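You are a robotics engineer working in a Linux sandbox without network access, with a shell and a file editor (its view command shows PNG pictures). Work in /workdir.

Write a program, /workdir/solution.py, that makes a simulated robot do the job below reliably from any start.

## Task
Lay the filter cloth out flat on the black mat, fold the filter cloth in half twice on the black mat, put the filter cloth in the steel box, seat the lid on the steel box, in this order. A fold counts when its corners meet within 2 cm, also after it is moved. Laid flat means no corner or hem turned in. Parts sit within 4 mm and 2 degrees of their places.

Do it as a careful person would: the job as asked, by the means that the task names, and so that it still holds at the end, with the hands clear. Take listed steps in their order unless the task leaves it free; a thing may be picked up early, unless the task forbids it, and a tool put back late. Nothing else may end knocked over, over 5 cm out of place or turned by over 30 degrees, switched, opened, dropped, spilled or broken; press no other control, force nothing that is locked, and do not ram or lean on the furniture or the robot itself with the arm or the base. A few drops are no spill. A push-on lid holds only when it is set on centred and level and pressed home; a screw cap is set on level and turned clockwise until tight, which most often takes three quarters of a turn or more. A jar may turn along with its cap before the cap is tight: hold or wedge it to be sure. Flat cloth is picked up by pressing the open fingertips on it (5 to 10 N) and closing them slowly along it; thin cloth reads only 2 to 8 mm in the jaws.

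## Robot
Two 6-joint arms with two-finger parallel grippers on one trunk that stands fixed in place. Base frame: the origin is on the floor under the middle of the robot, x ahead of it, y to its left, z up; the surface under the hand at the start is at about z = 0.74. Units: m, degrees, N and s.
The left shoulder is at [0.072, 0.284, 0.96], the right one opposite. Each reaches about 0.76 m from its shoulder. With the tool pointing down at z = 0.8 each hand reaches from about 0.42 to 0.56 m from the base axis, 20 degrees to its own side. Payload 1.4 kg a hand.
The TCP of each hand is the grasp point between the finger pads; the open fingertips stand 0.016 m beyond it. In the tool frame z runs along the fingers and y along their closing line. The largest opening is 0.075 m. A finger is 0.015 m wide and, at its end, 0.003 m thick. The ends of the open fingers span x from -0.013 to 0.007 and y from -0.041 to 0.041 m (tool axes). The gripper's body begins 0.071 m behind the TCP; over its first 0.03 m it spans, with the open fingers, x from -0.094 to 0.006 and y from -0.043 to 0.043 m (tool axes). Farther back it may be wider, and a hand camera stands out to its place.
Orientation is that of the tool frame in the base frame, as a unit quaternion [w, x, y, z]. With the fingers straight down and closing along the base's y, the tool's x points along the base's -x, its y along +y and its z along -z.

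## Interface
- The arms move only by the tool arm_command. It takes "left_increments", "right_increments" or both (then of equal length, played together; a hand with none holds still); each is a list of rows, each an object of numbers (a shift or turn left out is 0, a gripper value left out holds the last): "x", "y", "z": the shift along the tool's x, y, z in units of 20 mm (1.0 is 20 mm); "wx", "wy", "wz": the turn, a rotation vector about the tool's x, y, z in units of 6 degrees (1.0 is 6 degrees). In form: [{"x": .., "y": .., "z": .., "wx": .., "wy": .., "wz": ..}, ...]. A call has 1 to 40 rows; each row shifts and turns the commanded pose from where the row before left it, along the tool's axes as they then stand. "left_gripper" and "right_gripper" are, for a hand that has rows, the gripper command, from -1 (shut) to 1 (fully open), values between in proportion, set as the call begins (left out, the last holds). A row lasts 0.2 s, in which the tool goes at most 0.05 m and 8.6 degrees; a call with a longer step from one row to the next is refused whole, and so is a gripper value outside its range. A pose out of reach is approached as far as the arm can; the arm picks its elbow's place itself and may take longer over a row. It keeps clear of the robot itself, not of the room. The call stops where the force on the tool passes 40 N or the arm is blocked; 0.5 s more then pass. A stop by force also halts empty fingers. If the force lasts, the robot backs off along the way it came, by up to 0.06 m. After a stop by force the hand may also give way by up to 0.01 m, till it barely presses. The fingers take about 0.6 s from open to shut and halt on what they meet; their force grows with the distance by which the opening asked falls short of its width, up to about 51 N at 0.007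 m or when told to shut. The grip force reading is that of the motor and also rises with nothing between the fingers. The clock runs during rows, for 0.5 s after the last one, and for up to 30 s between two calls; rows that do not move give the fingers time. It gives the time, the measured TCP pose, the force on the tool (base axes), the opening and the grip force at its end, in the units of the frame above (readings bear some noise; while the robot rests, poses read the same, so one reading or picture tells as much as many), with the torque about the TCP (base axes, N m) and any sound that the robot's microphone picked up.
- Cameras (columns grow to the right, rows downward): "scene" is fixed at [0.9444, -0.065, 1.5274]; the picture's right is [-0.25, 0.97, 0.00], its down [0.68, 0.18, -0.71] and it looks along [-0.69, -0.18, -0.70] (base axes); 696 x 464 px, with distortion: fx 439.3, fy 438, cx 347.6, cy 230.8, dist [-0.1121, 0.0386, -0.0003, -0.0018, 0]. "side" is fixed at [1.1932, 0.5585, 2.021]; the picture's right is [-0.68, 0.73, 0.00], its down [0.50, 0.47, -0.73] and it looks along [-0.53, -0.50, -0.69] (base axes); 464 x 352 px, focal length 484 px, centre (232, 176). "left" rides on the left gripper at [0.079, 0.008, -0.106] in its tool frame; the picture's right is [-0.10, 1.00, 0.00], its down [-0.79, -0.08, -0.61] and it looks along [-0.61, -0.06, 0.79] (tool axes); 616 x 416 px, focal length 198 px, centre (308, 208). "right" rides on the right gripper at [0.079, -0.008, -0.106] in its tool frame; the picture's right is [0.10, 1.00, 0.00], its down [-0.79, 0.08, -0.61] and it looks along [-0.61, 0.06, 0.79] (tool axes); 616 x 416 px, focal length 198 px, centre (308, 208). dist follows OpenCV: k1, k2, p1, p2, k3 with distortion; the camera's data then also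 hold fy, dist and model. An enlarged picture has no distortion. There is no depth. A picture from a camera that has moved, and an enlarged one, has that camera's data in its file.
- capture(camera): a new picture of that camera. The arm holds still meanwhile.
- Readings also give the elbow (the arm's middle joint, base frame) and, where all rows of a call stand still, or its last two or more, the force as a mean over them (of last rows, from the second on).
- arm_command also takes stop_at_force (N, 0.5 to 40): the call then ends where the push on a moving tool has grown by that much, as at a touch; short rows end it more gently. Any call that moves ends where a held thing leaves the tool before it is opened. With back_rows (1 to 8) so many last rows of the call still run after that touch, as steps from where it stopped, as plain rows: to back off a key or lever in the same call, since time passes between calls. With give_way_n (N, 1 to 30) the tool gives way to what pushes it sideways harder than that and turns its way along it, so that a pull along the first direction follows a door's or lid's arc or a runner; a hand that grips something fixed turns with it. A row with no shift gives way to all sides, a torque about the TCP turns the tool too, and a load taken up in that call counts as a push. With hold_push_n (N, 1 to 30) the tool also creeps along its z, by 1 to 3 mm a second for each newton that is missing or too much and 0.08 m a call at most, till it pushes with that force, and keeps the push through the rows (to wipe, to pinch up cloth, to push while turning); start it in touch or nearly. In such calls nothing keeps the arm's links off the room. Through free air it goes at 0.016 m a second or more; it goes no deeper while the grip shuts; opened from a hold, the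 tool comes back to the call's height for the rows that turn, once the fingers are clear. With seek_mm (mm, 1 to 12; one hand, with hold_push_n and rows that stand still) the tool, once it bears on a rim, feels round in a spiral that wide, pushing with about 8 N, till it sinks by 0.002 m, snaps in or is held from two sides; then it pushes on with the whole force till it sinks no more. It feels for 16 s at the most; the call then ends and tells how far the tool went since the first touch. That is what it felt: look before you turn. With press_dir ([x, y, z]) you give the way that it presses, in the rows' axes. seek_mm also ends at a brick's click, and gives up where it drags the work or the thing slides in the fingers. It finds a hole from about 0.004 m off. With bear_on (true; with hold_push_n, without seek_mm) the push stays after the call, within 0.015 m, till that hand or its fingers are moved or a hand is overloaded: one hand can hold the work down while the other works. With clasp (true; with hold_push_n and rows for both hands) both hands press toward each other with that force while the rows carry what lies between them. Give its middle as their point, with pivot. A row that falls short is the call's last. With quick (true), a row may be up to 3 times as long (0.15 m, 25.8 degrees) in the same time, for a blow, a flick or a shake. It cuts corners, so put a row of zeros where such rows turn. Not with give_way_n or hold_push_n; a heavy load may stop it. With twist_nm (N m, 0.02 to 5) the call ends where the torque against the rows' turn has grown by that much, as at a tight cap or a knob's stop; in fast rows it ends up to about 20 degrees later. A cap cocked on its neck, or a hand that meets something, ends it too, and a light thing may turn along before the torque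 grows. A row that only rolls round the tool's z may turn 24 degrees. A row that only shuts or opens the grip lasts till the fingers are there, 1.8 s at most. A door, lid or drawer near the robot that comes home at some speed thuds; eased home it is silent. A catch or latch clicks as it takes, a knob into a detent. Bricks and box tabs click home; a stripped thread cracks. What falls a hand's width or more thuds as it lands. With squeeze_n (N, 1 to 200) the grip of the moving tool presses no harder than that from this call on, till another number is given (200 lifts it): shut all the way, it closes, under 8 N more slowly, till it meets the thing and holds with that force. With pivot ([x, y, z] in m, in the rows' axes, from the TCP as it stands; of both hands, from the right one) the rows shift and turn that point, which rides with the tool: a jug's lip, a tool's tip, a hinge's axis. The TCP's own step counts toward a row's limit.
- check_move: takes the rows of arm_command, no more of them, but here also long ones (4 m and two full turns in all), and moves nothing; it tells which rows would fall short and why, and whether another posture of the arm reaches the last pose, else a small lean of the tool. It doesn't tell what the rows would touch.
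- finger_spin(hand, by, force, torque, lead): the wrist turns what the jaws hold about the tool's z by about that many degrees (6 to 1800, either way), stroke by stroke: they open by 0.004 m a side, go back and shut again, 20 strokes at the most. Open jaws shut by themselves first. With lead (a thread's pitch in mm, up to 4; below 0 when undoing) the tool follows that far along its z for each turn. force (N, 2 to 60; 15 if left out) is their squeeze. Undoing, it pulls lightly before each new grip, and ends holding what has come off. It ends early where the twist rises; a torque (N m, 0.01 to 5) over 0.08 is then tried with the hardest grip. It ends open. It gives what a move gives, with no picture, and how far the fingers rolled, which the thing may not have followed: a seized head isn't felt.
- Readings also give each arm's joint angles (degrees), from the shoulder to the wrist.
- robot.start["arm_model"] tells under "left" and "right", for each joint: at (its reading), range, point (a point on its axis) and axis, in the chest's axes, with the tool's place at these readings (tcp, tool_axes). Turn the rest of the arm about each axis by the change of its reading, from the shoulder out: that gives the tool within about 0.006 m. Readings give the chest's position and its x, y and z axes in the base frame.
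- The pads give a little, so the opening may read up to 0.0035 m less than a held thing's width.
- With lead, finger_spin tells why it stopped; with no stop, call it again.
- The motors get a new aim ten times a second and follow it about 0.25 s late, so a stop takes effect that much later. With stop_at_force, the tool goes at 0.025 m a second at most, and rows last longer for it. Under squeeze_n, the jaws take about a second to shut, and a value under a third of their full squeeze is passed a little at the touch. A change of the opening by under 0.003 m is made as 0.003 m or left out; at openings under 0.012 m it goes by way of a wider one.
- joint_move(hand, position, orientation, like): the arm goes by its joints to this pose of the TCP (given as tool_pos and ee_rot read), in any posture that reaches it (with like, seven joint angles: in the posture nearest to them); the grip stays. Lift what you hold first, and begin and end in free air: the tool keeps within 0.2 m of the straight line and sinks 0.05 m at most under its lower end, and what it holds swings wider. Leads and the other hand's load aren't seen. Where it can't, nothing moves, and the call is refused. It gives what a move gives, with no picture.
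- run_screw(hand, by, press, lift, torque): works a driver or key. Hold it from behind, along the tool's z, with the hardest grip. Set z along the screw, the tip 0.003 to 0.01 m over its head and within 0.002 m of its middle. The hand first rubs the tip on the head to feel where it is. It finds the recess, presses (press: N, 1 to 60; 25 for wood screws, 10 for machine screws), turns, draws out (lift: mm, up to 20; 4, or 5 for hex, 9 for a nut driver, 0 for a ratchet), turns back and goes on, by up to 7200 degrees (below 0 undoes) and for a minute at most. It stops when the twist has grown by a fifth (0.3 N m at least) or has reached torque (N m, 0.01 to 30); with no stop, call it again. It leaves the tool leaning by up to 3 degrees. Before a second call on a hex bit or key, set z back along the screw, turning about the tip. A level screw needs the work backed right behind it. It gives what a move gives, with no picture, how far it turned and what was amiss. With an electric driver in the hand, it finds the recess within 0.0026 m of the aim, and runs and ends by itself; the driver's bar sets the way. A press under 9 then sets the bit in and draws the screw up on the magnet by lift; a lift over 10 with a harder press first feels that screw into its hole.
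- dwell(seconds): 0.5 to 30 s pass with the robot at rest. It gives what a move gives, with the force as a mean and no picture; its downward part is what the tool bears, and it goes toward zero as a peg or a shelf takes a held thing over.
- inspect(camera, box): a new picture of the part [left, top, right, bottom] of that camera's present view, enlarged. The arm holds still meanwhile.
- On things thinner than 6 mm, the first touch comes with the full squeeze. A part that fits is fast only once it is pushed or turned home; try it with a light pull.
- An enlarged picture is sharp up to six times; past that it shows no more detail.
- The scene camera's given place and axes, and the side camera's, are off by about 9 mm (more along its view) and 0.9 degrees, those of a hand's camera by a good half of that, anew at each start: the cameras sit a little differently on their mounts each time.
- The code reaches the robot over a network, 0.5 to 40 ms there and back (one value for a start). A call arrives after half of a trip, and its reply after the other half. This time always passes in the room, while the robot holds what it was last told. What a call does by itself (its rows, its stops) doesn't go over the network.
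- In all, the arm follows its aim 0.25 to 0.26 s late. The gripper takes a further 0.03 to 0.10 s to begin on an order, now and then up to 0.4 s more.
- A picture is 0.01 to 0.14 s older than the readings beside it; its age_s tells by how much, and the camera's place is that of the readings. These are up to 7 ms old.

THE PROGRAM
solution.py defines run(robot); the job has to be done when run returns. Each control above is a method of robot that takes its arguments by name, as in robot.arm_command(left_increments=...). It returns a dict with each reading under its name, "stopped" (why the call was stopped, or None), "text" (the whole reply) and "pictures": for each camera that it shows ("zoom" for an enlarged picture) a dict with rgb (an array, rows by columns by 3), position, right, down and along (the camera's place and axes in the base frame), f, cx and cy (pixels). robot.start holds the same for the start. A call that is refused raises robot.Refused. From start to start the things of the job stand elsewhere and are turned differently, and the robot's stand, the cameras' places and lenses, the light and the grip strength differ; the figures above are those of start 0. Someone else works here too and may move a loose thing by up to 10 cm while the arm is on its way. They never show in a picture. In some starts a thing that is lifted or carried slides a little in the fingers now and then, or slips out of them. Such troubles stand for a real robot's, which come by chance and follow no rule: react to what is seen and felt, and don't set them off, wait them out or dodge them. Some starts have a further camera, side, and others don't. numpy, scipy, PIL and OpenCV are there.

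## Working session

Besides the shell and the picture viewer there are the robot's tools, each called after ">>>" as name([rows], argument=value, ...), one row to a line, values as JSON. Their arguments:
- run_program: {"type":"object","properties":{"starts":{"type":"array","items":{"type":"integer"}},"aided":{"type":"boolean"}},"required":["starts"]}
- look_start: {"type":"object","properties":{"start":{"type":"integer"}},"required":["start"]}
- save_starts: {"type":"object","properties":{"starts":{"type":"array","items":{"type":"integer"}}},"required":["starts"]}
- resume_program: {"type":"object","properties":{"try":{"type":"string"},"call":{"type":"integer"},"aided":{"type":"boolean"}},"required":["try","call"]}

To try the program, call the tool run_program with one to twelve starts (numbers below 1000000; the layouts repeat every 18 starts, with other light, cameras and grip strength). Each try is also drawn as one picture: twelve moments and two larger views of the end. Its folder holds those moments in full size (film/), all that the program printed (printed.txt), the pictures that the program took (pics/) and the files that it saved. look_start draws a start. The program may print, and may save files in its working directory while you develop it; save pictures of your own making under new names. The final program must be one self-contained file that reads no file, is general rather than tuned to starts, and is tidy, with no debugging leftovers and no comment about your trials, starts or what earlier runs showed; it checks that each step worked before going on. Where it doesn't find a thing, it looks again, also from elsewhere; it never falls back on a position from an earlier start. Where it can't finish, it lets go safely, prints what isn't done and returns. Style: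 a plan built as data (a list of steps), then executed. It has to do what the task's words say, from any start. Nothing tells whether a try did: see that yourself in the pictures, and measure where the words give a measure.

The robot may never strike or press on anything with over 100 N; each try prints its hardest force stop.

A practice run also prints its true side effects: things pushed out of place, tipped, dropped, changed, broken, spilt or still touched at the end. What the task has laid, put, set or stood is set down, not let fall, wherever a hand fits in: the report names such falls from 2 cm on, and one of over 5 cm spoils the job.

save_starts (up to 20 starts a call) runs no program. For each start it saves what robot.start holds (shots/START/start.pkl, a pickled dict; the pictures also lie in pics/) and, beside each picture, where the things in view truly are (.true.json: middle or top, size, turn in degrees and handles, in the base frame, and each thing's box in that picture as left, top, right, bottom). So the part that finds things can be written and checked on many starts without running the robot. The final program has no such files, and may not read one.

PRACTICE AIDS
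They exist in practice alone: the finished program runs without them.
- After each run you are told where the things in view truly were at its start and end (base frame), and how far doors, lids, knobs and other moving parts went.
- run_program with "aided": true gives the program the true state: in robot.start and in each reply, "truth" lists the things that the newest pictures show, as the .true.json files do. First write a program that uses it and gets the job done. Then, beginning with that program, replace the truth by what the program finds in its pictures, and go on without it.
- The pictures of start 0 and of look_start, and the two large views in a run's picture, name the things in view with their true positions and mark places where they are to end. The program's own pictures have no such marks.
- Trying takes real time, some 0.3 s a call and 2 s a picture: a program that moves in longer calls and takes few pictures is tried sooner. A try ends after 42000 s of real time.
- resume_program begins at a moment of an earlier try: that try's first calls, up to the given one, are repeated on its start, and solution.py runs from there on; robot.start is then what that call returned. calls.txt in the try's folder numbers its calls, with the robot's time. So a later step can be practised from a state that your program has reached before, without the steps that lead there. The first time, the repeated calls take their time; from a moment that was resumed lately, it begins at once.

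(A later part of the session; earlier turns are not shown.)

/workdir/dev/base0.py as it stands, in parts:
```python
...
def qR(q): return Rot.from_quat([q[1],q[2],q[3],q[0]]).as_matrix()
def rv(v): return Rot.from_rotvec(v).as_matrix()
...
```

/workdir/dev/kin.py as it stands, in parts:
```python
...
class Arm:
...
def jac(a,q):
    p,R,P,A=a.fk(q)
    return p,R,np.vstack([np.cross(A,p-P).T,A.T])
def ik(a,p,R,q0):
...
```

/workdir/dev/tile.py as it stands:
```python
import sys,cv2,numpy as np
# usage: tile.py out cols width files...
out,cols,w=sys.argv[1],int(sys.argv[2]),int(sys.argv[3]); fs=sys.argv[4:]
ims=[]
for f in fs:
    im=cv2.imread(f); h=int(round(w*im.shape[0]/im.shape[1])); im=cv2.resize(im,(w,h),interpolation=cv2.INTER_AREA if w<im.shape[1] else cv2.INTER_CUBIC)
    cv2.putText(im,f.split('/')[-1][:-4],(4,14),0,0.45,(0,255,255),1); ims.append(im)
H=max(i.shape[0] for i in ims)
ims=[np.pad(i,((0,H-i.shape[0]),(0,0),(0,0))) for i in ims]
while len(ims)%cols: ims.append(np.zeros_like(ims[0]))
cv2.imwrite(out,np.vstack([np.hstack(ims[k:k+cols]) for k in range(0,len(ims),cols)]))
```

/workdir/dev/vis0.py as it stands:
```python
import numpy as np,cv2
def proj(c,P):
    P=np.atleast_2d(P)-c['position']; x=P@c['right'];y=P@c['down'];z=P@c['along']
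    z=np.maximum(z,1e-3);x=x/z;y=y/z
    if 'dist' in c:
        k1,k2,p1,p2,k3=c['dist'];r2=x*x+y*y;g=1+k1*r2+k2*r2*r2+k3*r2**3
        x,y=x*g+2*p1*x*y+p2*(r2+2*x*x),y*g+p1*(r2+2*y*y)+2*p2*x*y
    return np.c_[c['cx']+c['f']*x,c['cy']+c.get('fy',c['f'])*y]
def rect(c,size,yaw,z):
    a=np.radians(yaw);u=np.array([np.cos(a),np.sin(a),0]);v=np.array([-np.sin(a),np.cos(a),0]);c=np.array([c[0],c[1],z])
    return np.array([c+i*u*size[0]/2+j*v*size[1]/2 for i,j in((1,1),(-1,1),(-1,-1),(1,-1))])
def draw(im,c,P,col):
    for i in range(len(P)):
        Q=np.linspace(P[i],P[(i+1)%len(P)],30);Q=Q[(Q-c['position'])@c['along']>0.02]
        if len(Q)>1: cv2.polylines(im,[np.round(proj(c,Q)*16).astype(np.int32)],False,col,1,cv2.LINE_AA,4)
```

```bash
cd /workdir; cat > dev/an5.py <<'E'
import sys,pickle; sys.path.insert(0,'dev')
from vis0 import *; from kin import *; from base0 import qR,rv
from scipy.optimize import least_squares
np.set_printoptions(precision=2,suppress=True,linewidth=220)
res=pickle.load(open('dev/calres.pkl','rb'))
def moved(c,x):
    R=rv(x[3:6]);d=dict(c);d['position']=c['position']+x[:3]
    for k in('right','down','along'): d[k]=R@c[k]
    return d
def grav(a,q):
    p,R,P,A=a.fk(q)
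    ms=[(1,1.2,(P[1]+P[2])/2),(2,1.0,(P[2]+P[3])/2),(3,.45,(P[3]+P[4])/2),(4,.4,P[5]),(5,.7,p+R@[-.03,0,-.09])]
    return np.array([sum(A[j]@np.cross(c-P[j],[0,0,-9.8*m]) for k,m,c in ms if k>=j) for j in range(6)])
data={}
for st in (3,7,14):
    D=pickle.load(open(f'runs/003_start{st}/log.pkl','rb'))
    for h in('left','right'):
        a=Arm(D['start']['arm_model'][h],np.array([0,0,0.96]));L=[];prev=a.at.copy();last=np.zeros(6)
        for i,e in enumerate(D['log']):
            r=e['r'];q=np.array(r[h+'_joint angles'])[[0,1,3,4,5,6]];v=res[st,h,i];c=e['pic'][h]
            mv=q-prev;last=np.clip(last+mv,-.7,.7);prev=q
            if np.linalg.norm(v['x'][:3])>.03 or not v['x'].any() or v['sd'][:3].max()>.005: continue
            p,R,J=jac(a,q);Jc=J.copy();Jc[:3]+=np.cross(J[3:].T,c['position']-p).T
            ok=abs(v['res'])<1
            f=lambda x:((proj(moved(c,x),v['P'][ok])-v['U'][ok])*v['N'][ok]).sum(1)
            G=np.array([(f(v['x']+d*1e-5)-f(v['x']))/1e-5 for d in np.eye(6)]).T/.4
            cov=np.linalg.inv(G.T@G+np.eye(6))+np.diag([.0007]*3+[.001]*3)**2
            W=np.linalg.cholesky(np.linalg.inv(cov)).T
            L.append(dict(i=i,q=q,x=v['x'],W=W,Jc=Jc,R=R,g=grav(a,q),last=last/.7,arm=p-c['position'],cov=cov))
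        data[st,h]=L
pickle.dump(data,open('dev/caldata.pkl','wb'))
def design(d,kind):
    M=np.zeros((6,6));M[:3,:3]=d['R'];M[3:,3:]=d['R']
    cols=[d['Jc']*np.radians(1),M*np.r_[[.001]*3,[np.radians(1)]*3]];pr=[[1.5]*6,[4]*3+[.5]*3]
    if 'g' in kind: cols.append(d['Jc']*np.radians(1)*d['g']);pr.append([2]*6)
    if 's' in kind: cols.append(d['Jc']*np.radians(1)*np.tanh(d['g']/.1));pr.append([1]*6)
    if 'b' in kind: cols.append(d['Jc']*np.radians(1)*d['last']);pr.append([1]*6)
    return np.hstack(cols),np.concatenate(pr)
for kind in('','g','gs','gb','gsb'):
  print('==',kind)
  for k,L in data.items():
    A=np.vstack([d['W']@design(d,kind)[0] for d in L]);b=np.concatenate([d['W']@d['x'] for d in L]);pr=design(L[0],kind)[1]
    r=least_squares(lambda t:np.r_[A@t-b,t/pr],np.zeros(len(pr)),loss='soft_l1');t=r.x
    e=np.array([d['x']-design(d,kind)[0]@t for d in L]);tip=np.array([x[:3]+np.cross(x[3:],d['arm']) for x,d in zip(e,L)])
    print(k,len(L),'chi',np.sqrt(np.mean((A@t-b)**2)).round(2),'tip',tip.std(0)*1e3,'rot',np.degrees(e[:,3:].std(0)))
    if kind in('gsb',): print('      off',t[:6],'mount',t[6:12],'\n      g',t[12:18],'s',t[18:24],'b',t[24:])
print(np.array([d['g'] for d in data[3,'left']])[::2])
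E
python3 dev/an5.py
```

```text
== 
(3, 'left') 21 chi 3.13 tip [2.27 2.65 5.23] rot [0.74 0.6  0.29]
(3, 'right') 20 chi 3.17 tip [3.86 3.88 2.31] rot [0.3  0.36 0.71]
(7, 'left') 24 chi 3.72 tip [3.78 2.21 4.21] rot [0.39 0.62 0.39]
(7, 'right') 23 chi 3.86 tip [4.15 6.29 2.34] rot [0.38 0.59 0.32]
(14, 'left') 26 chi 3.45 tip [2.97 2.56 4.55] rot [0.37 0.55 0.33]
(14, 'right') 24 chi 4.29 tip [3.75 3.68 3.26] rot [0.47 0.43 0.45]
== g
(3, 'left') 21 chi 3.11 tip [2.25 2.66 5.28] rot [0.73 0.58 0.29]
(3, 'right') 20 chi 2.87 tip [3.78 3.88 2.28] rot [0.3  0.27 0.63]
(7, 'left') 24 chi 3.51 tip [4.01 2.06 3.68] rot [0.39 0.6  0.39]
(7, 'right') 23 chi 3.73 tip [4.35 6.26 2.24] rot [0.32 0.49 0.33]
(14, 'left') 26 chi 3.42 tip [2.86 2.4  4.56] rot [0.39 0.59 0.29]
(14, 'right') 24 chi 4.22 tip [3.66 4.04 3.22] rot [0.44 0.38 0.45]
== gs
(3, 'left') 21 chi 3.12 tip [2.23 2.66 5.26] rot [0.73 0.57 0.3 ]
(3, 'right') 20 chi 2.79 tip [3.5  3.99 2.33] rot [0.29 0.26 0.63]
(7, 'left') 24 chi 3.51 tip [3.81 2.1  3.69] rot [0.37 0.59 0.4 ]
(7, 'right') 23 chi 3.72 tip [4.42 6.27 2.22] rot [0.32 0.46 0.34]
(14, 'left') 26 chi 3.36 tip [3.12 2.36 4.54] rot [0.4  0.55 0.29]
(14, 'right') 24 chi 4.18 tip [3.73 4.01 3.21] rot [0.44 0.36 0.44]
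== gb
(3, 'left') 21 chi 2.98 tip [2.16 2.51 5.42] rot [0.74 0.57 0.24]
(3, 'right') 20 chi 2.65 tip [3.66 3.3  2.22] rot [0.3  0.29 0.54]
(7, 'left') 24 chi 3.45 tip [4.07 2.13 3.87] rot [0.37 0.58 0.37]
(7, 'right') 23 chi 3.57 tip [4.15 6.05 2.2 ] rot [0.32 0.5  0.3 ]
(14, 'left') 26 chi 3.29 tip [2.97 2.23 4.71] rot [0.35 0.59 0.34]
(14, 'right') 24 chi 3.94 tip [3.61 3.02 3.26] rot [0.42 0.39 0.46]
== gsb
(3, 'left') 21 chi 2.97 tip [2.16 2.52 5.4 ] rot [0.73 0.57 0.23]
      off [ 0.17  1.34 -1.46  2.77  1.24 -0.56] mount [ 1.62  0.98 -8.19 -0.31 -0.32  0.03] 
      g [ 0.    0.   -0.12 -0.02  0.07  0.08] s [-0.    0.5  -0.53  0.11 -0.22  0.09] b [-0.13 -0.07 -0.06 -0.02 -0.14  0.02]
(3, 'right') 20 chi 2.66 tip [3.53 3.31 2.3 ] rot [0.31 0.26 0.54]
      off [-0.25 -0.98 -0.48 -0.02 -0.67 -0.66] mount [-3.08 -0.4   4.49  0.68 -0.93 -0.05] 
      g [0.   0.04 0.22 0.41 0.46 0.4 ] s [-0.   -0.39 -0.21  1.54 -2.14  2.63] b [-0.17 -0.03 -0.02  0.04 -0.18  0.06]
(7, 'left') 24 chi 3.44 tip [3.88 2.2  3.94] rot [0.34 0.57 0.37]
      off [-0.07 -0.69  4.02 -0.    0.07 -1.28] mount [ -1.85  -3.85 -11.74  -1.21   0.27   0.21] 
      g [-0.    0.12 -0.88  1.28  0.27  0.09] s [-0.   -0.29  0.8  -1.81  1.4   0.18] b [ 0.01 -0.11 -0.04 -0.08  0.22  0.03]
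(7, 'right') 23 chi 3.59 tip [4.3  6.05 2.22] rot [0.32 0.47 0.3 ]
      off [ 0.4  -0.41  0.33 -0.13 -0.01  0.96] mount [ 1.85  2.16 -3.32  0.14 -0.64  0.02] 
      g [ 0.    0.1  -0.09  0.89  0.95 -0.03] s [-0.   -0.18  0.14 -0.4  -1.14  0.01] b [-0.2   0.07  0.09  0.13  0.01  0.02]
(14, 'left') 26 chi 3.27 tip [3.02 2.2  4.64] rot [0.35 0.59 0.35]
      off [-0.99  3.28 -1.09  5.32 -1.52  1.63] mount [-4.27 -1.32 -2.88 -0.96 -0.4  -0.08] 
      g [ 0.   -0.09 -0.63  0.08  0.61 -0.32] s [-0.    0.76 -0.43  0.65 -0.83 -1.48] b [-0.18 -0.05 -0.07 -0.17  0.13 -0.13]
(14, 'right') 24 chi 3.89 tip [3.69 2.86 3.24] rot [0.42 0.38 0.46]
      off [ 1.03  2.15 -1.31  0.17  1.29  2.57] mount [ 4.51 -3.81  0.5   0.17 -0.91  0.26] 
      g [-0.   -0.05 -0.08  0.74 -0.38  0.22] s [-0.    0.65 -0.49  0.88 -1.34  0.53] b [-0.24  0.15  0.1   0.18 -0.17  0.07]
[[ 0.    6.64  5.08  0.29 -0.04  0.01]
 [ 0.    4.23  5.77  0.77 -0.02  0.01]
 [ 0.   10.42  5.66  0.69 -0.09  0.03]
 [ 0.    9.22  5.25  0.18 -0.04  0.  ]
 [ 0.    7.51  5.11  0.08 -0.04  0.  ]
 [ 0.    6.95  5.31  0.51 -0.05  0.02]
 [ 0.    7.15  5.48  0.71 -0.06  0.02]
 [ 0.    6.28  5.55  0.64 -0.06  0.02]
 [ 0.    5.53  5.29  0.23 -0.04  0.01]
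 [ 0.    8.49  5.15  0.24 -0.05  0.01]
 [ 0.    8.07  5.47  0.53 -0.02  0.  ]]
```

```bash
cd /workdir; cat > dev/an6.py <<'E'
import sys,pickle; sys.path.insert(0,'dev')
import numpy as np,cv2
from scipy.optimize import least_squares
np.set_printoptions(precision=2,suppress=True,linewidth=220)
data=pickle.load(open('dev/caldata.pkl','rb'))
def design(d,kind):
    M=np.zeros((6,6));M[:3,:3]=d['R'];M[3:,3:]=d['R'];J=d['Jc']*np.radians(1)
    cols=[J,M*np.r_[[.001]*3,[np.radians(1)]*3]];pr=[[1.5]*6,[4]*3+[.5]*3]
    for k in kind:
        if isinstance(k,str): cols.append(J*d['last']);pr.append([.3]*6)
        else:
            for f in(np.sin,np.cos): cols.append(J*f(k*np.radians(d['q'])));pr.append([1]*6)
    return np.hstack(cols),np.concatenate(pr)
for kind in([],[1],[2],[3],[4],[6],[8],[10],[12],[1,2],[2,'b'],[1,2,3,4]):
  out=[]
  for k,L in data.items():
    A=np.vstack([d['W']@design(d,kind)[0] for d in L]);b=np.concatenate([d['W']@d['x'] for d in L]);pr=design(L[0],kind)[1]
    r=least_squares(lambda t:np.r_[A@t-b,t/pr],np.zeros(len(pr)),loss='soft_l1');t=r.x
    out.append(np.median(abs(A@t-b))*1.48)
  print(kind,np.array(out))
L=data[14,'left']
kind=[]
A=np.vstack([d['W']@design(d,kind)[0] for d in L]);b=np.concatenate([d['W']@d['x'] for d in L]);pr=design(L[0],kind)[1]
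t=least_squares(lambda t:np.r_[A@t-b,t/pr],np.zeros(len(pr)),loss='soft_l1').x
for d in L:
    e=d['x']-design(d,kind)[0]@t
    print(d['i'],d['q'].round(),'e',e[:3]*1e3,np.degrees(e[3:]),'dq',np.degrees(np.linalg.solve(d['Jc'],e)),'sd',np.sqrt(np.diag(d['cov']))[:3]*1e3)
E
python3 dev/an6.py
```

```text
[] [1.64 2.09 3.49 2.3  3.52 3.49]
[1] [1.57 1.43 3.65 2.14 2.72 3.13]
[2] [1.39 1.32 3.34 2.17 2.72 2.84]
[3] [1.19 1.37 3.13 2.19 2.66 2.77]
[4] [1.06 1.4  3.24 2.19 2.71 2.83]
[6] [1.39 1.51 3.47 2.41 2.64 2.86]
[8] [1.28 1.68 3.69 2.29 2.74 2.8 ]
[10] [1.37 1.53 3.2  2.35 2.81 2.75]
[12] [1.43 1.49 3.08 1.96 2.66 2.75]
[1, 2] [1.38 1.35 3.32 2.17 2.73 2.9 ]
[2, 'b'] [1.21 1.37 3.01 2.2  2.07 2.94]
[1, 2, 3, 4] [1.1  1.34 2.96 2.06 2.77 2.83]
0 [  9.   9. 120.  18.  93. -26.] e [-6.77  3.37 -0.44] [-0.04 -0.87 -0.56] dq [-0.25 -2.11  2.56 -1.36 -0.35 -0.74] sd [1.41 0.83 0.87]
1 [  9.  10. 120.  18.  93. -26.] e [-1.3  -1.55  6.09] [ 0.37  0.25 -0.21] dq [ 0.45 -0.63 -0.67  1.61  0.4   0.02] sd [1.43 0.95 1.  ]
2 [ 30.  10. 113.  47.  92. -30.] e [ 4.67  7.89 -6.15] [-0.54 -0.2  -0.52] dq [-1.6  -0.    1.23 -1.74 -0.73 -2.02] sd [2.01 0.89 1.5 ]
3 [ 31.  11. 113.  47.  92. -30.] e [ 0.32  6.23 -6.28] [-0.42 -0.38 -0.2 ] dq [-0.97 -0.53  1.94 -1.98 -0.34 -1.13] sd [2.12 1.06 1.83]
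4 [ 10.  12. 103.  34.  91.  -4.] e [ 1.26 -3.62  5.95] [ 0.04  0.4  -0.05] dq [ 0.53  0.41 -1.83  1.83  0.22  0.43] sd [1.   0.99 0.87]
5 [ 10.  13. 101.  34.  91.  -4.] e [ 2.68 -2.57  5.42] [0.06 0.34 0.28] dq [ 0.26  0.71 -2.09  1.73  0.28  0.46] sd [1.07 1.08 0.87]
6 [ 15. -11. 124.  38.  91. -10.] e [ 1.31  1.26 -2.96] [-0.22 -0.37 -0.06] dq [-0.38  0.01  0.59 -1.02 -0.32 -0.33] sd [1.41 0.89 0.94]
7 [ 14. -10. 124.  38.  91. -10.] e [ 2.97  0.07 -1.25] [-0.16 -0.12 -0.14] dq [-0.19  0.56 -0.21 -0.52 -0.27 -0.23] sd [1.39 0.88 0.89]
8 [ 24.  33.  85.  38.  91. -80.] e [ 7.07  0.74 -7.62] [-0.55  0.44 -0.04] dq [-0.56  1.77 -1.4  -0.2  -0.87 -0.27] sd [1.19 0.83 0.83]
9 [ 25.  34.  82.  40.  92. -80.] e [ 2.17  1.75 -6.63] [-0.55 -0.06 -0.12] dq [-0.39  0.36  0.78 -1.44 -0.63 -0.27] sd [1.5  0.84 0.93]
10 [ 27.  28.  79.  67.  91. -24.] e [ 5.94 -3.04  3.29] [0.34 0.66 0.35] dq [-0.08  2.1  -3.61  2.25  0.03  0.27] sd [1.02 0.82 0.82]
11 [ 26.  27.  79.  68.  91. -24.] e [ 5.78 -5.4   4.54] [0.48 0.74 0.47] dq [ 0.22  2.44 -4.3   2.75  0.18  0.67] sd [1.06 0.84 0.84]
12 [ 17.  17.  93.  67.  91. -24.] e [-2.51  0.12 -0.69] [ 0.34 -0.81 -0.41] dq [ 0.33 -0.99  1.29 -0.99  0.55 -0.11] sd [0.98 0.82 0.84]
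13 [ 17.  17.  93.  67.  91. -24.] e [-2.47  0.28 -0.19] [ 0.33 -0.82 -0.38] dq [ 0.29 -1.    1.2  -0.89  0.55 -0.12] sd [1.01 0.79 0.83]
14 [ 32.  10. 113.  39.  92. -48.] e [  6.36   6.08 -10.45] [-0.67  0.13 -0.65] dq [-1.54  0.76  1.31 -2.37 -1.28 -1.88] sd [1.8  1.17 2.18]
15 [ 32.  10. 114.  36.  92. -48.] e [ -4.02   3.69 -16.6 ] [-1.04 -1.39 -0.15] dq [-0.2  -0.91  4.83 -5.67 -0.27 -0.28] sd [1.81 1.34 2.16]
16 [ 16.  10. 115.  30.  92. -44.] e [-2.68 -0.94  0.74] [ 0.23 -0.24 -0.33] dq [ 0.41 -0.71  0.77 -0.23  0.29 -0.06] sd [1.13 0.79 0.85]
17 [ 15.  10. 116.  28.  92. -44.] e [-2.99  0.09 -0.54] [ 0.12 -0.31 -0.3 ] dq [ 0.22 -0.79  1.13 -0.62  0.14 -0.16] sd [1.04 0.77 0.82]
18 [ 12.   4. 114.  39.  92. -42.] e [2.25 0.18 0.38] [ 0.22 -0.03 -0.61] dq [ 0.06  0.26 -0.28  0.02 -0.01 -0.6 ] sd [1.02 0.79 0.85]
19 [ 12.   5. 112.  40.  92. -42.] e [ 5.47  2.51 -0.85] [-0.19  0.51 -0.39] dq [-0.66  1.19 -1.15  0.38 -0.69 -0.84] sd [1.1  0.86 0.91]
20 [ 31.   1. 106.  64.  91. -27.] e [3.36 2.39 2.04] [-0.02  0.65  0.28] dq [-0.94  0.71 -1.09  0.91 -0.45 -0.6 ] sd [1.03 0.86 0.93]
21 [ 30.   1. 106.  64.  91. -27.] e [3.38 0.18 3.13] [0.04 0.73 0.09] dq [-0.48  0.98 -1.56  1.23 -0.38 -0.34] sd [1.   0.86 0.93]
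22 [ 24.  23.  98.  53.  91. -35.] e [2.01 1.29 3.01] [0.14 0.57 0.3 ] dq [-0.4   0.5  -1.26  1.34 -0.12 -0.09] sd [1.34 0.87 0.94]
23 [ 25.  23.  96.  53.  91. -35.] e [1.74 1.42 2.52] [0.12 0.4  0.48] dq [-0.43  0.45 -1.12  1.09 -0.05  0.05] sd [1.35 0.81 0.93]
24 [11. 20. 96. 47. 91. -4.] e [ 2.   -2.76  2.95] [0.11 0.3  0.04] dq [ 0.36  0.62 -1.42  1.13  0.17  0.36] sd [1.04 0.82 0.8 ]
25 [11. 18. 98. 44. 91. -3.] e [ 2.48 -2.62  2.34] [0.13 0.19 0.14] dq [ 0.31  0.66 -1.37  0.92  0.24  0.39] sd [1.03 0.82 0.79]
```

```bash
cd /workdir; cat > dev/an7.py <<'E'
import sys,pickle; sys.path.insert(0,'dev')
from vis0 import *; from kin import *; from base0 import qR,rv
from scipy.optimize import least_squares
np.set_printoptions(precision=2,suppress=True,linewidth=220)
res=pickle.load(open('dev/calres.pkl','rb'));data=pickle.load(open('dev/caldata.pkl','rb'))
def moved(c,x):
    R=rv(x[3:6]);d=dict(c);d['position']=c['position']+x[:3]
    for k in('right','down','along'): d[k]=R@c[k]
    return d
NRM=np.array([[0,1,0],[-1,0,0],[0,-1,0],[1,0,0]]*2,float)
for st in (3,7,14):
  D=pickle.load(open(f'runs/003_start{st}/log.pkl','rb'))
  for h in('left','right'):
    L=data[st,h];blocks=[]
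    for d in L:
        v=res[st,h,d['i']];c=D['log'][d['i']]['pic'][h];ok=abs(v['res'])<1.5;P,U,N,S=v['P'][ok],v['U'][ok],v['N'][ok],v['S'][ok]
        def f(x,P=P,c=c): return ((proj(moved(c,x),P)-U)*N).sum(1)
        r0=f(v['x']);G=np.array([(f(v['x']+e*1e-5)-r0)/1e-5 for e in np.eye(6)]).T
        Gt=np.array([(f(v['x'],P+NRM[S]*(S==k)[:,None]*1e-3)-r0) for k in range(4,8)]).T
        uv=U-[308,208];rn=(uv*N).sum(1)
        Gl=np.c_[rn*.01,rn*(uv**2).sum(1)/198**2*.01,N]
        blocks.append((d,r0-G@v['x'],G,Gt,Gl,c))
    for kind in('','t','tl','tlB','tlBb','tlBbs','tlBbsg'):
        rows=[]
        for d,r0,G,Gt,Gl,c in blocks:
            M=np.zeros((6,6));M[:3,:3]=d['R'];M[3:,3:]=d['R'];J=d['Jc']*np.radians(1);u=np.r_[[.001]*3,[np.radians(1)]*3]
            cols=[G@J,G@M*u];pr=[[1.5]*6,[4]*3+[.5]*3]
            if 't' in kind: cols.append(Gt);pr.append([20]*4)
            if 'l' in kind: cols.append(Gl);pr.append([2,2,3,3])
            if 'B' in kind:
                B=np.eye(6);B[:3,3:]=np.cross(np.eye(3),c['position']-[0,0,.96]).T;cols.append(G@B*u);pr.append([3]*3+[1]*3)
            if 'b' in kind: cols.append(G@J*d['last']);pr.append([.3]*6)
            if 's' in kind:
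                for fn in(np.sin,np.cos): cols.append(G@J*fn(2*np.radians(d['q'])));pr.append([1]*6)
            if 'g' in kind: cols.append(G@J*d['g']);pr.append([2]*6)
            rows.append(np.hstack(cols))
        A=np.vstack(rows);b=np.concatenate([x[1] for x in blocks]);pr=np.concatenate(pr)
        w=np.ones(len(b))
        for _ in range(10):
            t=np.linalg.solve((A.T*w)@A+np.diag(1/pr**2),-(A.T*w)@b);e=A@t+b;w=1/(1+(e/.7)**2)
        print(st,h,kind,(np.median(abs(e))*1.48).round(2),end=' | ')
        if kind=='tlBb': tt=t
    print('\n   off',tt[:6],'mount',tt[6:12],'table',tt[12:16],'lens',tt[16:20],'\n   base',tt[20:26],'b',tt[26:32])
E
python3 dev/an7.py
```

```text
3 left  0.82 | 3 left t 0.8 | 3 left tl 0.64 | 3 left tlB 0.46 | 3 left tlBb 0.34 | 3 left tlBbs 0.32 | 3 left tlBbsg 0.32 | 
   off [-0.11  1.31 -0.48  1.14  0.93 -0.56] mount [ 4.36  4.8  -2.73  0.01 -0.55 -0.1 ] table [-4.19  0.28  8.93  5.5 ] lens [ 0.01 -0.06  0.96 -0.09] 
   base [ 0.26 -1.67  0.93  0.15 -0.59 -0.3 ] b [-0.14 -0.08 -0.01 -0.01 -0.28 -0.05]
3 right  0.87 | 3 right t 0.75 | 3 right tl 0.6 | 3 right tlB 0.46 | 3 right tlBb 0.4 | 3 right tlBbs 0.41 | 3 right tlBbsg 0.41 | 
   off [ 0.2   0.98  1.23 -0.31  1.19  1.  ] mount [ 0.48  1.98 -2.9   0.07 -0.14  0.03] table [-1.08  2.7   2.85  4.65] lens [-1.69 -0.36  0.35 -0.96] 
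   base [ 2.94 -5.64 -0.75  0.31 -1.25  1.14] b [-0.21 -0.01 -0.02  0.01  0.18 -0.05]
7 left  1.0 | 7 left t 0.8 | 7 left tl 0.72 | 7 left tlB 0.5 | 7 left tlBb 0.45 | 7 left tlBbs 0.4 | 7 left tlBbsg 0.4 | 
   off [ 1.63  1.53  0.61 -2.69  0.34 -1.14] mount [ 0.33  4.41 -1.89  0.13 -0.75  0.01] table [-6.64 -0.57  0.    6.89] lens [-0.2   0.01  0.55  0.56] 
   base [-3.74 -2.17  3.89 -0.04 -1.43  1.2 ] b [-0.1  -0.03 -0.01 -0.06 -0.04 -0.14]
7 right  0.85 | 7 right t 0.74 | 7 right tl 0.68 | 7 right tlB 0.58 | 7 right tlBb 0.48 | 7 right tlBbs 0.43 | 7 right tlBbsg 0.44 | 
   off [ 0.26  0.93  0.1  -0.64  0.41  0.85] mount [ 1.43  4.6  -6.52  0.07  0.2  -0.06] table [-5.35 -0.8   3.87  6.27] lens [-0.52 -0.16  0.59 -0.97] 
   base [-0.05 -0.5  -3.02  0.24 -1.03  0.03] b [-0.18 -0.04 -0.05 -0.04 -0.05  0.02]
14 left  0.87 | 14 left t 0.67 | 14 left tl 0.56 | 14 left tlB 0.49 | 14 left tlBb 0.38 | 14 left tlBbs 0.36 | 14 left tlBbsg 0.36 | 
   off [-0.8   1.94 -0.4   2.05 -0.87  1.76] mount [-1.63 -0.4  -0.96  0.27 -0.24 -0.16] table [-5.61 -0.69  7.43  7.16] lens [0.22 0.16 0.03 1.31] 
   base [ 2.55  3.43 -0.13  0.   -1.31 -0.73] b [-0.08 -0.05 -0.01 -0.04 -0.11 -0.21]
14 right  0.86 | 14 right t 0.59 | 14 right tl 0.56 | 14 right tlB 0.43 | 14 right tlBb 0.29 | 14 right tlBbs 0.26 | 14 right tlBbsg 0.26 | 
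   off [ 1.17  0.92 -0.16  0.43  2.69  2.97] mount [ 0.2  -1.66 -4.01 -0.29  0.04  0.41] table [-5.13 -0.07  4.24  8.04] lens [ 0.06 -0.11  0.26  0.16] 
   base [ 0.26 -2.6  -1.6   0.41 -0.67  0.37] b [-0.16 -0.05 -0.02 -0.06  0.01  0.04]
```

```bash
cd /workdir; cat > dev/an8.py <<'E'
import sys; sys.path.insert(0,'dev')
from kin import *; from base0 import qR
np.set_printoptions(precision=2,suppress=True,linewidth=200)
for st in (3,7,14):
  D=pickle.load(open(f'runs/003_start{st}/log.pkl','rb'))
  for h in ('left','right'):
    a=Arm(D['start']['arm_model'][h],np.array([0,0,0.96]))
    X=[]
    for i,e in enumerate(D['log']):
        r=e['r']; q=np.array(r[h+'_joint angles'])[[0,1,3,4,5,6]]
        p,R,J=jac(a,q)
        q=ik(a,np.array(r[h+'_tool_pos']),qR(r[h+'_ee_rot']),q);qc=ik(a,*e['cmd'][h],q)
        X.append((J,np.radians(qc-q),np.array(r[h+'_mean force']),np.array(r[h+'_torque'])))
    for lam in (0,.01,.03,.1,.3,1):
        A=[];b=[]
        for J,e,F,T in X:
            S=np.diag([1,1,1,lam,lam,lam]);M=np.linalg.pinv(J.T@S,rcond=1e-9) if lam in(0,1) else np.linalg.solve(J@J.T+np.diag([1e-4]*3+[lam]*3),J)
            A.append(np.c_[-M[:3]*e,-M[:3][:,:3]]);b.append(F)
        A=np.vstack(A);b=np.concatenate(b);k=np.linalg.lstsq(A,b,rcond=None)[0]
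        if h=='left':print(st,h,lam,k,np.std(A@k-b).round(2),np.std(b).round(2))
E
python3 dev/an8.py
cat > dev/an9.py <<'E'
import sys,pickle; sys.path.insert(0,'dev')
from vis0 import *
# mean picture of the fingers
for h in('left','right'):
    ims=[pickle.load(open(f'shots/{i}/start.pkl','rb'))['pictures'][h]['rgb'].astype(float) for i in range(18)]
    cv2.imwrite(f'dev/mean_{h}.png',np.clip(np.mean(ims,0)[:,:,::-1]*1.5,0,255).astype(np.uint8))
E
python3 dev/an9.py; python3 dev/tile.py dev/t.png 2 616 dev/mean_left.png dev/mean_right.png
```

```text
3 left 0 [ 33.25  17.95 156.64  20.17   1.29  27.31   0.    -0.02   0.63] 1.35 3.09
3 left 0.01 [20.41 35.39 29.82  1.38  4.23  5.2   0.01 -0.02  0.02] 0.92 3.09
3 left 0.03 [20.79 36.29 32.97  1.8   4.92  5.26  0.01 -0.02  0.03] 0.9 3.09
3 left 0.1 [21.86 37.62 42.85  3.21  8.52  5.63  0.01 -0.02  0.07] 0.92 3.09
3 left 0.3 [23.79 36.11 63.98  6.98 27.18  6.4  -0.   -0.01  0.18] 1.05 3.09
3 left 1 [20.16 34.67 27.95  1.17  3.92  5.17  0.01 -0.02  0.02] 0.94 3.09
7 left 0 [ 28.59  15.51 121.36  18.97   7.83  78.29  -0.11  -0.02   0.65] 1.38 2.81
7 left 0.01 [19.39 34.39 27.25  1.41  9.95  5.04 -0.07  0.02  0.06] 0.82 2.81
7 left 0.03 [19.7  34.92 29.3   2.01 11.65  5.25 -0.07  0.02  0.07] 0.84 2.81
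7 left 0.1 [20.81 35.38 35.98  3.87 20.65  6.25 -0.08  0.02  0.11] 0.9 2.81
7 left 0.3 [28.06 32.79 51.29  7.78 76.1   8.91 -0.14  0.02  0.2 ] 1.05 2.81
7 left 1 [19.2  33.92 26.06  1.06  9.2   4.95 -0.07  0.02  0.06] 0.82 2.81
14 left 0 [ 39.63  17.24 134.84  10.48   2.12 133.8   -0.05  -0.09   0.32] 0.92 2.78
14 left 0.01 [23.01 28.96 31.84  4.23  4.38  1.48 -0.03 -0.06 -0.05] 0.45 2.78
14 left 0.03 [23.35 29.89 34.38  4.61  4.94  1.51 -0.03 -0.06 -0.04] 0.41 2.78
14 left 0.1 [24.59 31.55 42.55  5.49  7.79  1.78 -0.04 -0.07 -0.03] 0.38 2.78
14 left 0.3 [28.07 31.3  60.41  6.81 22.14  3.13 -0.05 -0.08  0.03] 0.52 2.78
14 left 1 [22.8  28.28 30.37  3.99  4.13  1.47 -0.03 -0.06 -0.05] 0.47 2.78
```

View /workdir/dev/t.png

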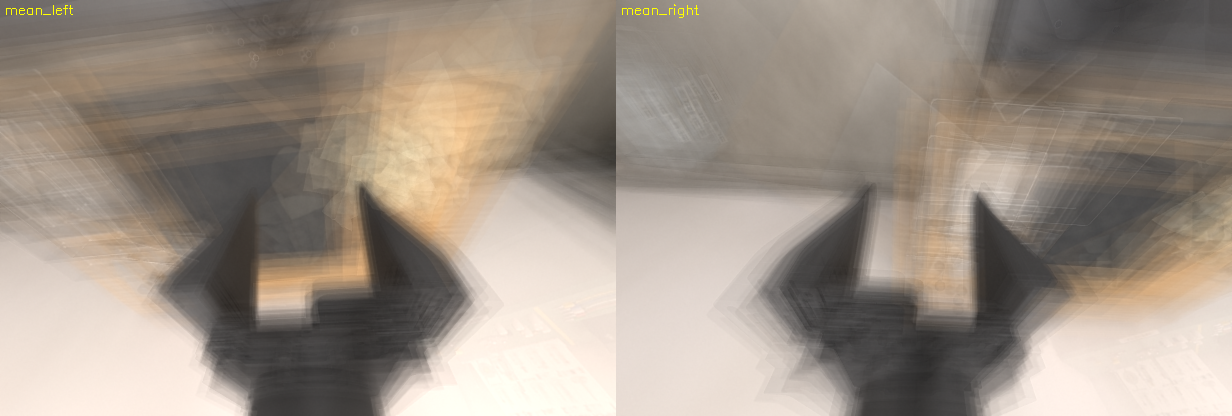

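```bash
cd /workdir
cat > dev/an10.py <<'E'
import sys,pickle,json; sys.path.insert(0,'dev')
from vis0 import *
np.set_printoptions(precision=2,suppress=True,linewidth=200)
for st in range(18):
    s=pickle.load(open(f'shots/{st}/start.pkl','rb'));T={t['name']:t for t in json.load(open(f'shots/{st}/pics/000_scene.true.json'))['things']}
    m=T['black mat'];a=np.radians(m['yaw']+90);u=np.array([np.cos(a),np.sin(a),0]);v=np.array([-np.sin(a),np.cos(a),0])
    for cam in('scene','side'):
        c=s['pictures'][cam];rgb=cv2.GaussianBlur(c['rgb'].astype(np.float32),(0,0),1);L=np.log(rgb+4)
        F=np.dstack([L[...,0]-L[...,1],L[...,1]-L[...,2],L[...,1]])
        def stat(c0,r):
            g=np.random.default_rng(0).uniform(-r,r,(500,2));uv=proj(c,c0+g[:,:1]*u+g[:,1:]*v).astype(int)
            uv=uv[(uv[:,0]>=0)&(uv[:,1]>=0)&(uv[:,0]<F.shape[1])&(uv[:,1]<F.shape[0])];f=F[uv[:,1],uv[:,0]]
            return np.median(f,0),1.48*np.median(abs(f-np.median(f,0)),0)
        mt=np.array(m['top']);M=stat(mt,.15);W=stat(mt+.2*u+.32*v,.08);C=stat(np.array(T['filter cloth']['centre']),.05);Ld=stat(np.array(T['steel lid']['centre']),.07)
        if cam=='scene' or st<5:print(st,cam[:2],'mat',M[0],M[1][:2],'wood',W[0]-M[0],W[1][:2],'cloth',C[0]-M[0],C[1],'lid',Ld[0]-M[0])
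E
python3 dev/an10.py
```

```text
0 sc mat [0.03 0.01 3.59] [0.02 0.02] wood [0.22 0.32 0.86] [0.01 0.01] cloth [0.06 0.19 0.89] [0.02 0.04 0.33] lid [0.04 0.05 0.93]
0 si mat [0.02 0.02 4.01] [0.02 0.02] wood [0.22 0.32 0.85] [0.01 0.01] cloth [0.06 0.18 1.03] [0.01 0.03 0.18] lid [0.04 0.05 0.88]
1 sc mat [-0.02 -0.02  4.17] [0.01 0.01] wood [0.22 0.34 0.74] [0.01 0.01] cloth [0.06 0.18 0.91] [0.01 0.03 0.13] lid [0.05 0.06 0.81]
1 si mat [-0.03  0.01  4.25] [0.01 0.01] wood [0.22 0.33 0.69] [0.01 0.01] cloth [0.07 0.19 0.6 ] [0.01 0.03 0.23] lid [0.03 0.03 1.03]
2 sc mat [ 0.05 -0.03  3.89] [0.02 0.02] wood [0.23 0.34 0.75] [0.01 0.01] cloth [0.05 0.17 0.92] [0.01 0.03 0.17] lid [0.01 0.03 1.04]
2 si mat [-0.   -0.03  4.07] [0.01 0.01] wood [0.23 0.32 0.73] [0.01 0.01] cloth [0.05 0.18 0.92] [0.01 0.02 0.18] lid [0.05 0.06 0.85]
3 sc mat [-0.05 -0.01  4.02] [0.01 0.01] wood [0.23 0.33 0.77] [0.01 0.01] cloth [0.06 0.17 0.98] [0.01 0.03 0.16] lid [0.05 0.06 0.78]
3 si mat [-0.04 -0.01  3.97] [0.01 0.01] wood [0.23 0.34 0.76] [0.01 0.01] cloth [0.06 0.18 0.69] [0.01 0.04 0.28] lid [0.04 0.05 0.94]
4 sc mat [0.01 0.   4.1 ] [0.01 0.02] wood [0.22 0.32 0.75] [0.01 0.01] cloth [0.06 0.18 0.85] [0.01 0.02 0.19] lid [0.05 0.05 0.87]
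4 si mat [-0.01  0.01  4.12] [0.01 0.01] wood [0.22 0.33 0.72] [0.01 0.01] cloth [0.07 0.19 0.68] [0.01 0.03 0.26] lid [0.03 0.03 1.13]
5 sc mat [-0.11 -0.08  4.15] [0.01 0.01] wood [0.23 0.33 0.7 ] [0.01 0.01] cloth [0.07 0.18 0.85] [0.01 0.01 0.18] lid [0.03 0.03 1.09]
6 sc mat [ 0.03 -0.01  4.07] [0.01 0.01] wood [0.22 0.31 0.75] [0.01 0.01] cloth [0.05 0.17 0.78] [0.02 0.03 0.31] lid [0.05 0.06 0.84]
7 sc mat [0.07 0.07 4.2 ] [0.01 0.01] wood [0.21 0.3  0.62] [0.01 0.01] cloth [0.06 0.19 0.55] [0.02 0.05 0.45] lid [0.04 0.05 0.82]
8 sc mat [0.04 0.02 3.87] [0.01 0.01] wood [0.24 0.34 0.77] [0.01 0.01] cloth [0.05 0.18 0.94] [0.01 0.03 0.21] lid [0.04 0.05 0.93]
9 sc mat [0.01 0.01 3.89] [0.01 0.01] wood [0.23 0.34 0.81] [0.01 0.01] cloth [0.06 0.18 0.89] [0.02 0.04 0.33] lid [0.04 0.04 0.96]
10 sc mat [0.04 0.01 4.11] [0.01 0.01] wood [0.23 0.32 0.75] [0.01 0.01] cloth [0.06 0.18 0.8 ] [0.01 0.03 0.22] lid [0.02 0.03 1.14]
11 sc mat [0.02 0.01 3.92] [0.01 0.01] wood [0.22 0.33 0.8 ] [0.01 0.01] cloth [0.05 0.18 0.9 ] [0.01 0.03 0.2 ] lid [0.05 0.05 0.87]
12 sc mat [-0.05 -0.07  4.2 ] [0.01 0.01] wood [0.21 0.3  0.73] [0.01 0.01] cloth [0.06 0.18 0.77] [0.01 0.02 0.29] lid [0.05 0.06 0.83]
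13 sc mat [0.03 0.   4.07] [0.01 0.01] wood [0.22 0.33 0.79] [0.01 0.01] cloth [0.06 0.19 0.78] [0.01 0.03 0.27] lid [0.02 0.03 1.15]
14 sc mat [-0.02  0.02  3.94] [0.01 0.01] wood [0.24 0.33 0.79] [0.01 0.01] cloth [0.06 0.16 0.57] [0.02 0.07 0.61] lid [0.03 0.03 1.13]
15 sc mat [-0.02  0.01  4.02] [0.02 0.02] wood [0.21 0.31 0.75] [0.01 0.02] cloth [0.06 0.17 0.86] [0.01 0.03 0.19] lid [0.05 0.05 0.86]
16 sc mat [0.03 0.03 3.94] [0.02 0.02] wood [0.23 0.33 0.76] [0.01 0.01] cloth [0.06 0.18 1.04] [0.02 0.04 0.27] lid [0.05 0.06 0.8 ]
17 sc mat [-0.03 -0.02  3.94] [0.01 0.02] wood [0.22 0.31 0.75] [0.01 0.01] cloth [0.06 0.18 0.87] [0.01 0.02 0.24] lid [0.04 0.05 0.88]
```

```bash
cd /workdir; cat > dev/an11.py <<'E'
import sys,pickle,json; sys.path.insert(0,'dev')
from vis0 import *; from base0 import rv
np.set_printoptions(precision=2,suppress=True,linewidth=200)
res=pickle.load(open('dev/calres.pkl','rb'))
for st in (3,14):
  D=pickle.load(open(f'runs/003_start{st}/log.pkl','rb'));T={t['name']:t for t in D['start']['truth']}
  for h in('left','right'):
    for i in range(0,26,5):
        c=D['log'][i]['pic'][h];rgb=cv2.GaussianBlur(c['rgb'].astype(np.float32),(0,0),1);L=np.log(rgb+4)
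        F=np.dstack([L[...,0]-L[...,1],L[...,1]-L[...,2],L[...,1]])
        def stat(c0,r):
            g=np.random.default_rng(0).uniform(-r,r,(500,2));uv=proj(c,c0+np.c_[g,0*g[:,0]]).astype(int)
            uv=uv[(uv[:,0]>=0)&(uv[:,1]>=0)&(uv[:,0]<F.shape[1])&(uv[:,1]<F.shape[0])&((uv[:,1]<180)|(abs(uv[:,0]-308)>160))];f=F[uv[:,1],uv[:,0]]
            return np.median(f,0) if len(f)>20 else None
        mt=np.array(T['black mat']['top'])
        print(st,h,i,'mat',stat(mt,.15),'wood',stat(mt+[.2,.32,0],.08),'cloth',stat(np.array(T['filter cloth']['centre']),.05),'body',np.median(F[385:410,280:340].reshape(-1,3),0))
E
python3 dev/an11.py
```

```text
3 left 0 mat [0.12 0.11 3.9 ] wood [0.34 0.45 4.66] cloth [0.16 0.27 4.95] body [0.17 0.17 3.18]
3 left 5 mat [0.13 0.11 3.86] wood [0.35 0.45 4.67] cloth [0.16 0.26 4.95] body [0.18 0.17 3.08]
3 left 10 mat [0.13 0.11 3.86] wood [0.35 0.45 4.63] cloth [0.17 0.27 4.9 ] body [0.15 0.13 3.48]
3 left 15 mat [0.13 0.12 3.81] wood [0.35 0.45 4.66] cloth [0.17 0.28 4.9 ] body [0.17 0.16 3.27]
3 left 20 mat None wood [0.35 0.45 4.65] cloth [0.17 0.28 4.89] body [0.16 0.14 3.45]
3 left 25 mat [0.13 0.11 3.84] wood None cloth [0.16 0.27 4.94] body [0.16 0.14 3.32]
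3 right 0 mat [0.05 0.05 3.96] wood [0.27 0.38 4.75] cloth [0.11 0.23 4.91] body [0.09 0.07 3.24]
3 right 5 mat [0.06 0.05 3.73] wood None cloth None body [0.12 0.1  2.87]
3 right 10 mat None wood None cloth None body [0.08 0.06 3.37]
3 right 15 mat [0.06 0.06 3.58] wood None cloth None body [0.1  0.08 3.1 ]
3 right 20 mat None wood None cloth [0.09 0.19 5.  ] body [0.1  0.08 3.15]
3 right 25 mat None wood None cloth None body [0.09 0.08 3.28]
14 left 0 mat [-0.01  0.03  3.91] wood [0.24 0.37 4.68] cloth None body [0.03 0.06 3.3 ]
14 left 5 mat [-0.01  0.03  3.86] wood [0.23 0.37 4.71] cloth None body [0.02 0.06 3.32]
14 left 10 mat [-0.01  0.02  3.94] wood [0.24 0.37 4.68] cloth None body [0.01 0.04 3.67]
14 left 15 mat [0.   0.03 3.93] wood [0.24 0.37 4.74] cloth None body [0.03 0.06 3.57]
14 left 20 mat [-0.    0.03  3.95] wood [0.23 0.37 4.75] cloth [0.05 0.21 4.95] body [0.01 0.05 3.69]
14 left 25 mat [-0.    0.03  3.9 ] wood [0.24 0.37 4.7 ] cloth None body [0.01 0.04 3.48]
14 right 0 mat [-0.03  0.01  4.  ] wood [0.21 0.35 4.76] cloth None body [-0.01  0.02  3.58]
14 right 5 mat [-0.02  0.01  3.68] wood None cloth None body [0.01 0.04 3.15]
14 right 10 mat [-0.03  0.01  4.05] wood None cloth [0.03 0.19 5.09] body [-0.01  0.03  3.65]
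14 right 15 mat None wood None cloth None body [0.   0.04 3.57]
14 right 20 mat [-0.03  0.02  3.89] wood None cloth [0.04 0.2  4.79] body [-0.    0.04  3.29]
14 right 25 mat [-0.02  0.01  3.87] wood None cloth None body [0.   0.04 3.45]
```

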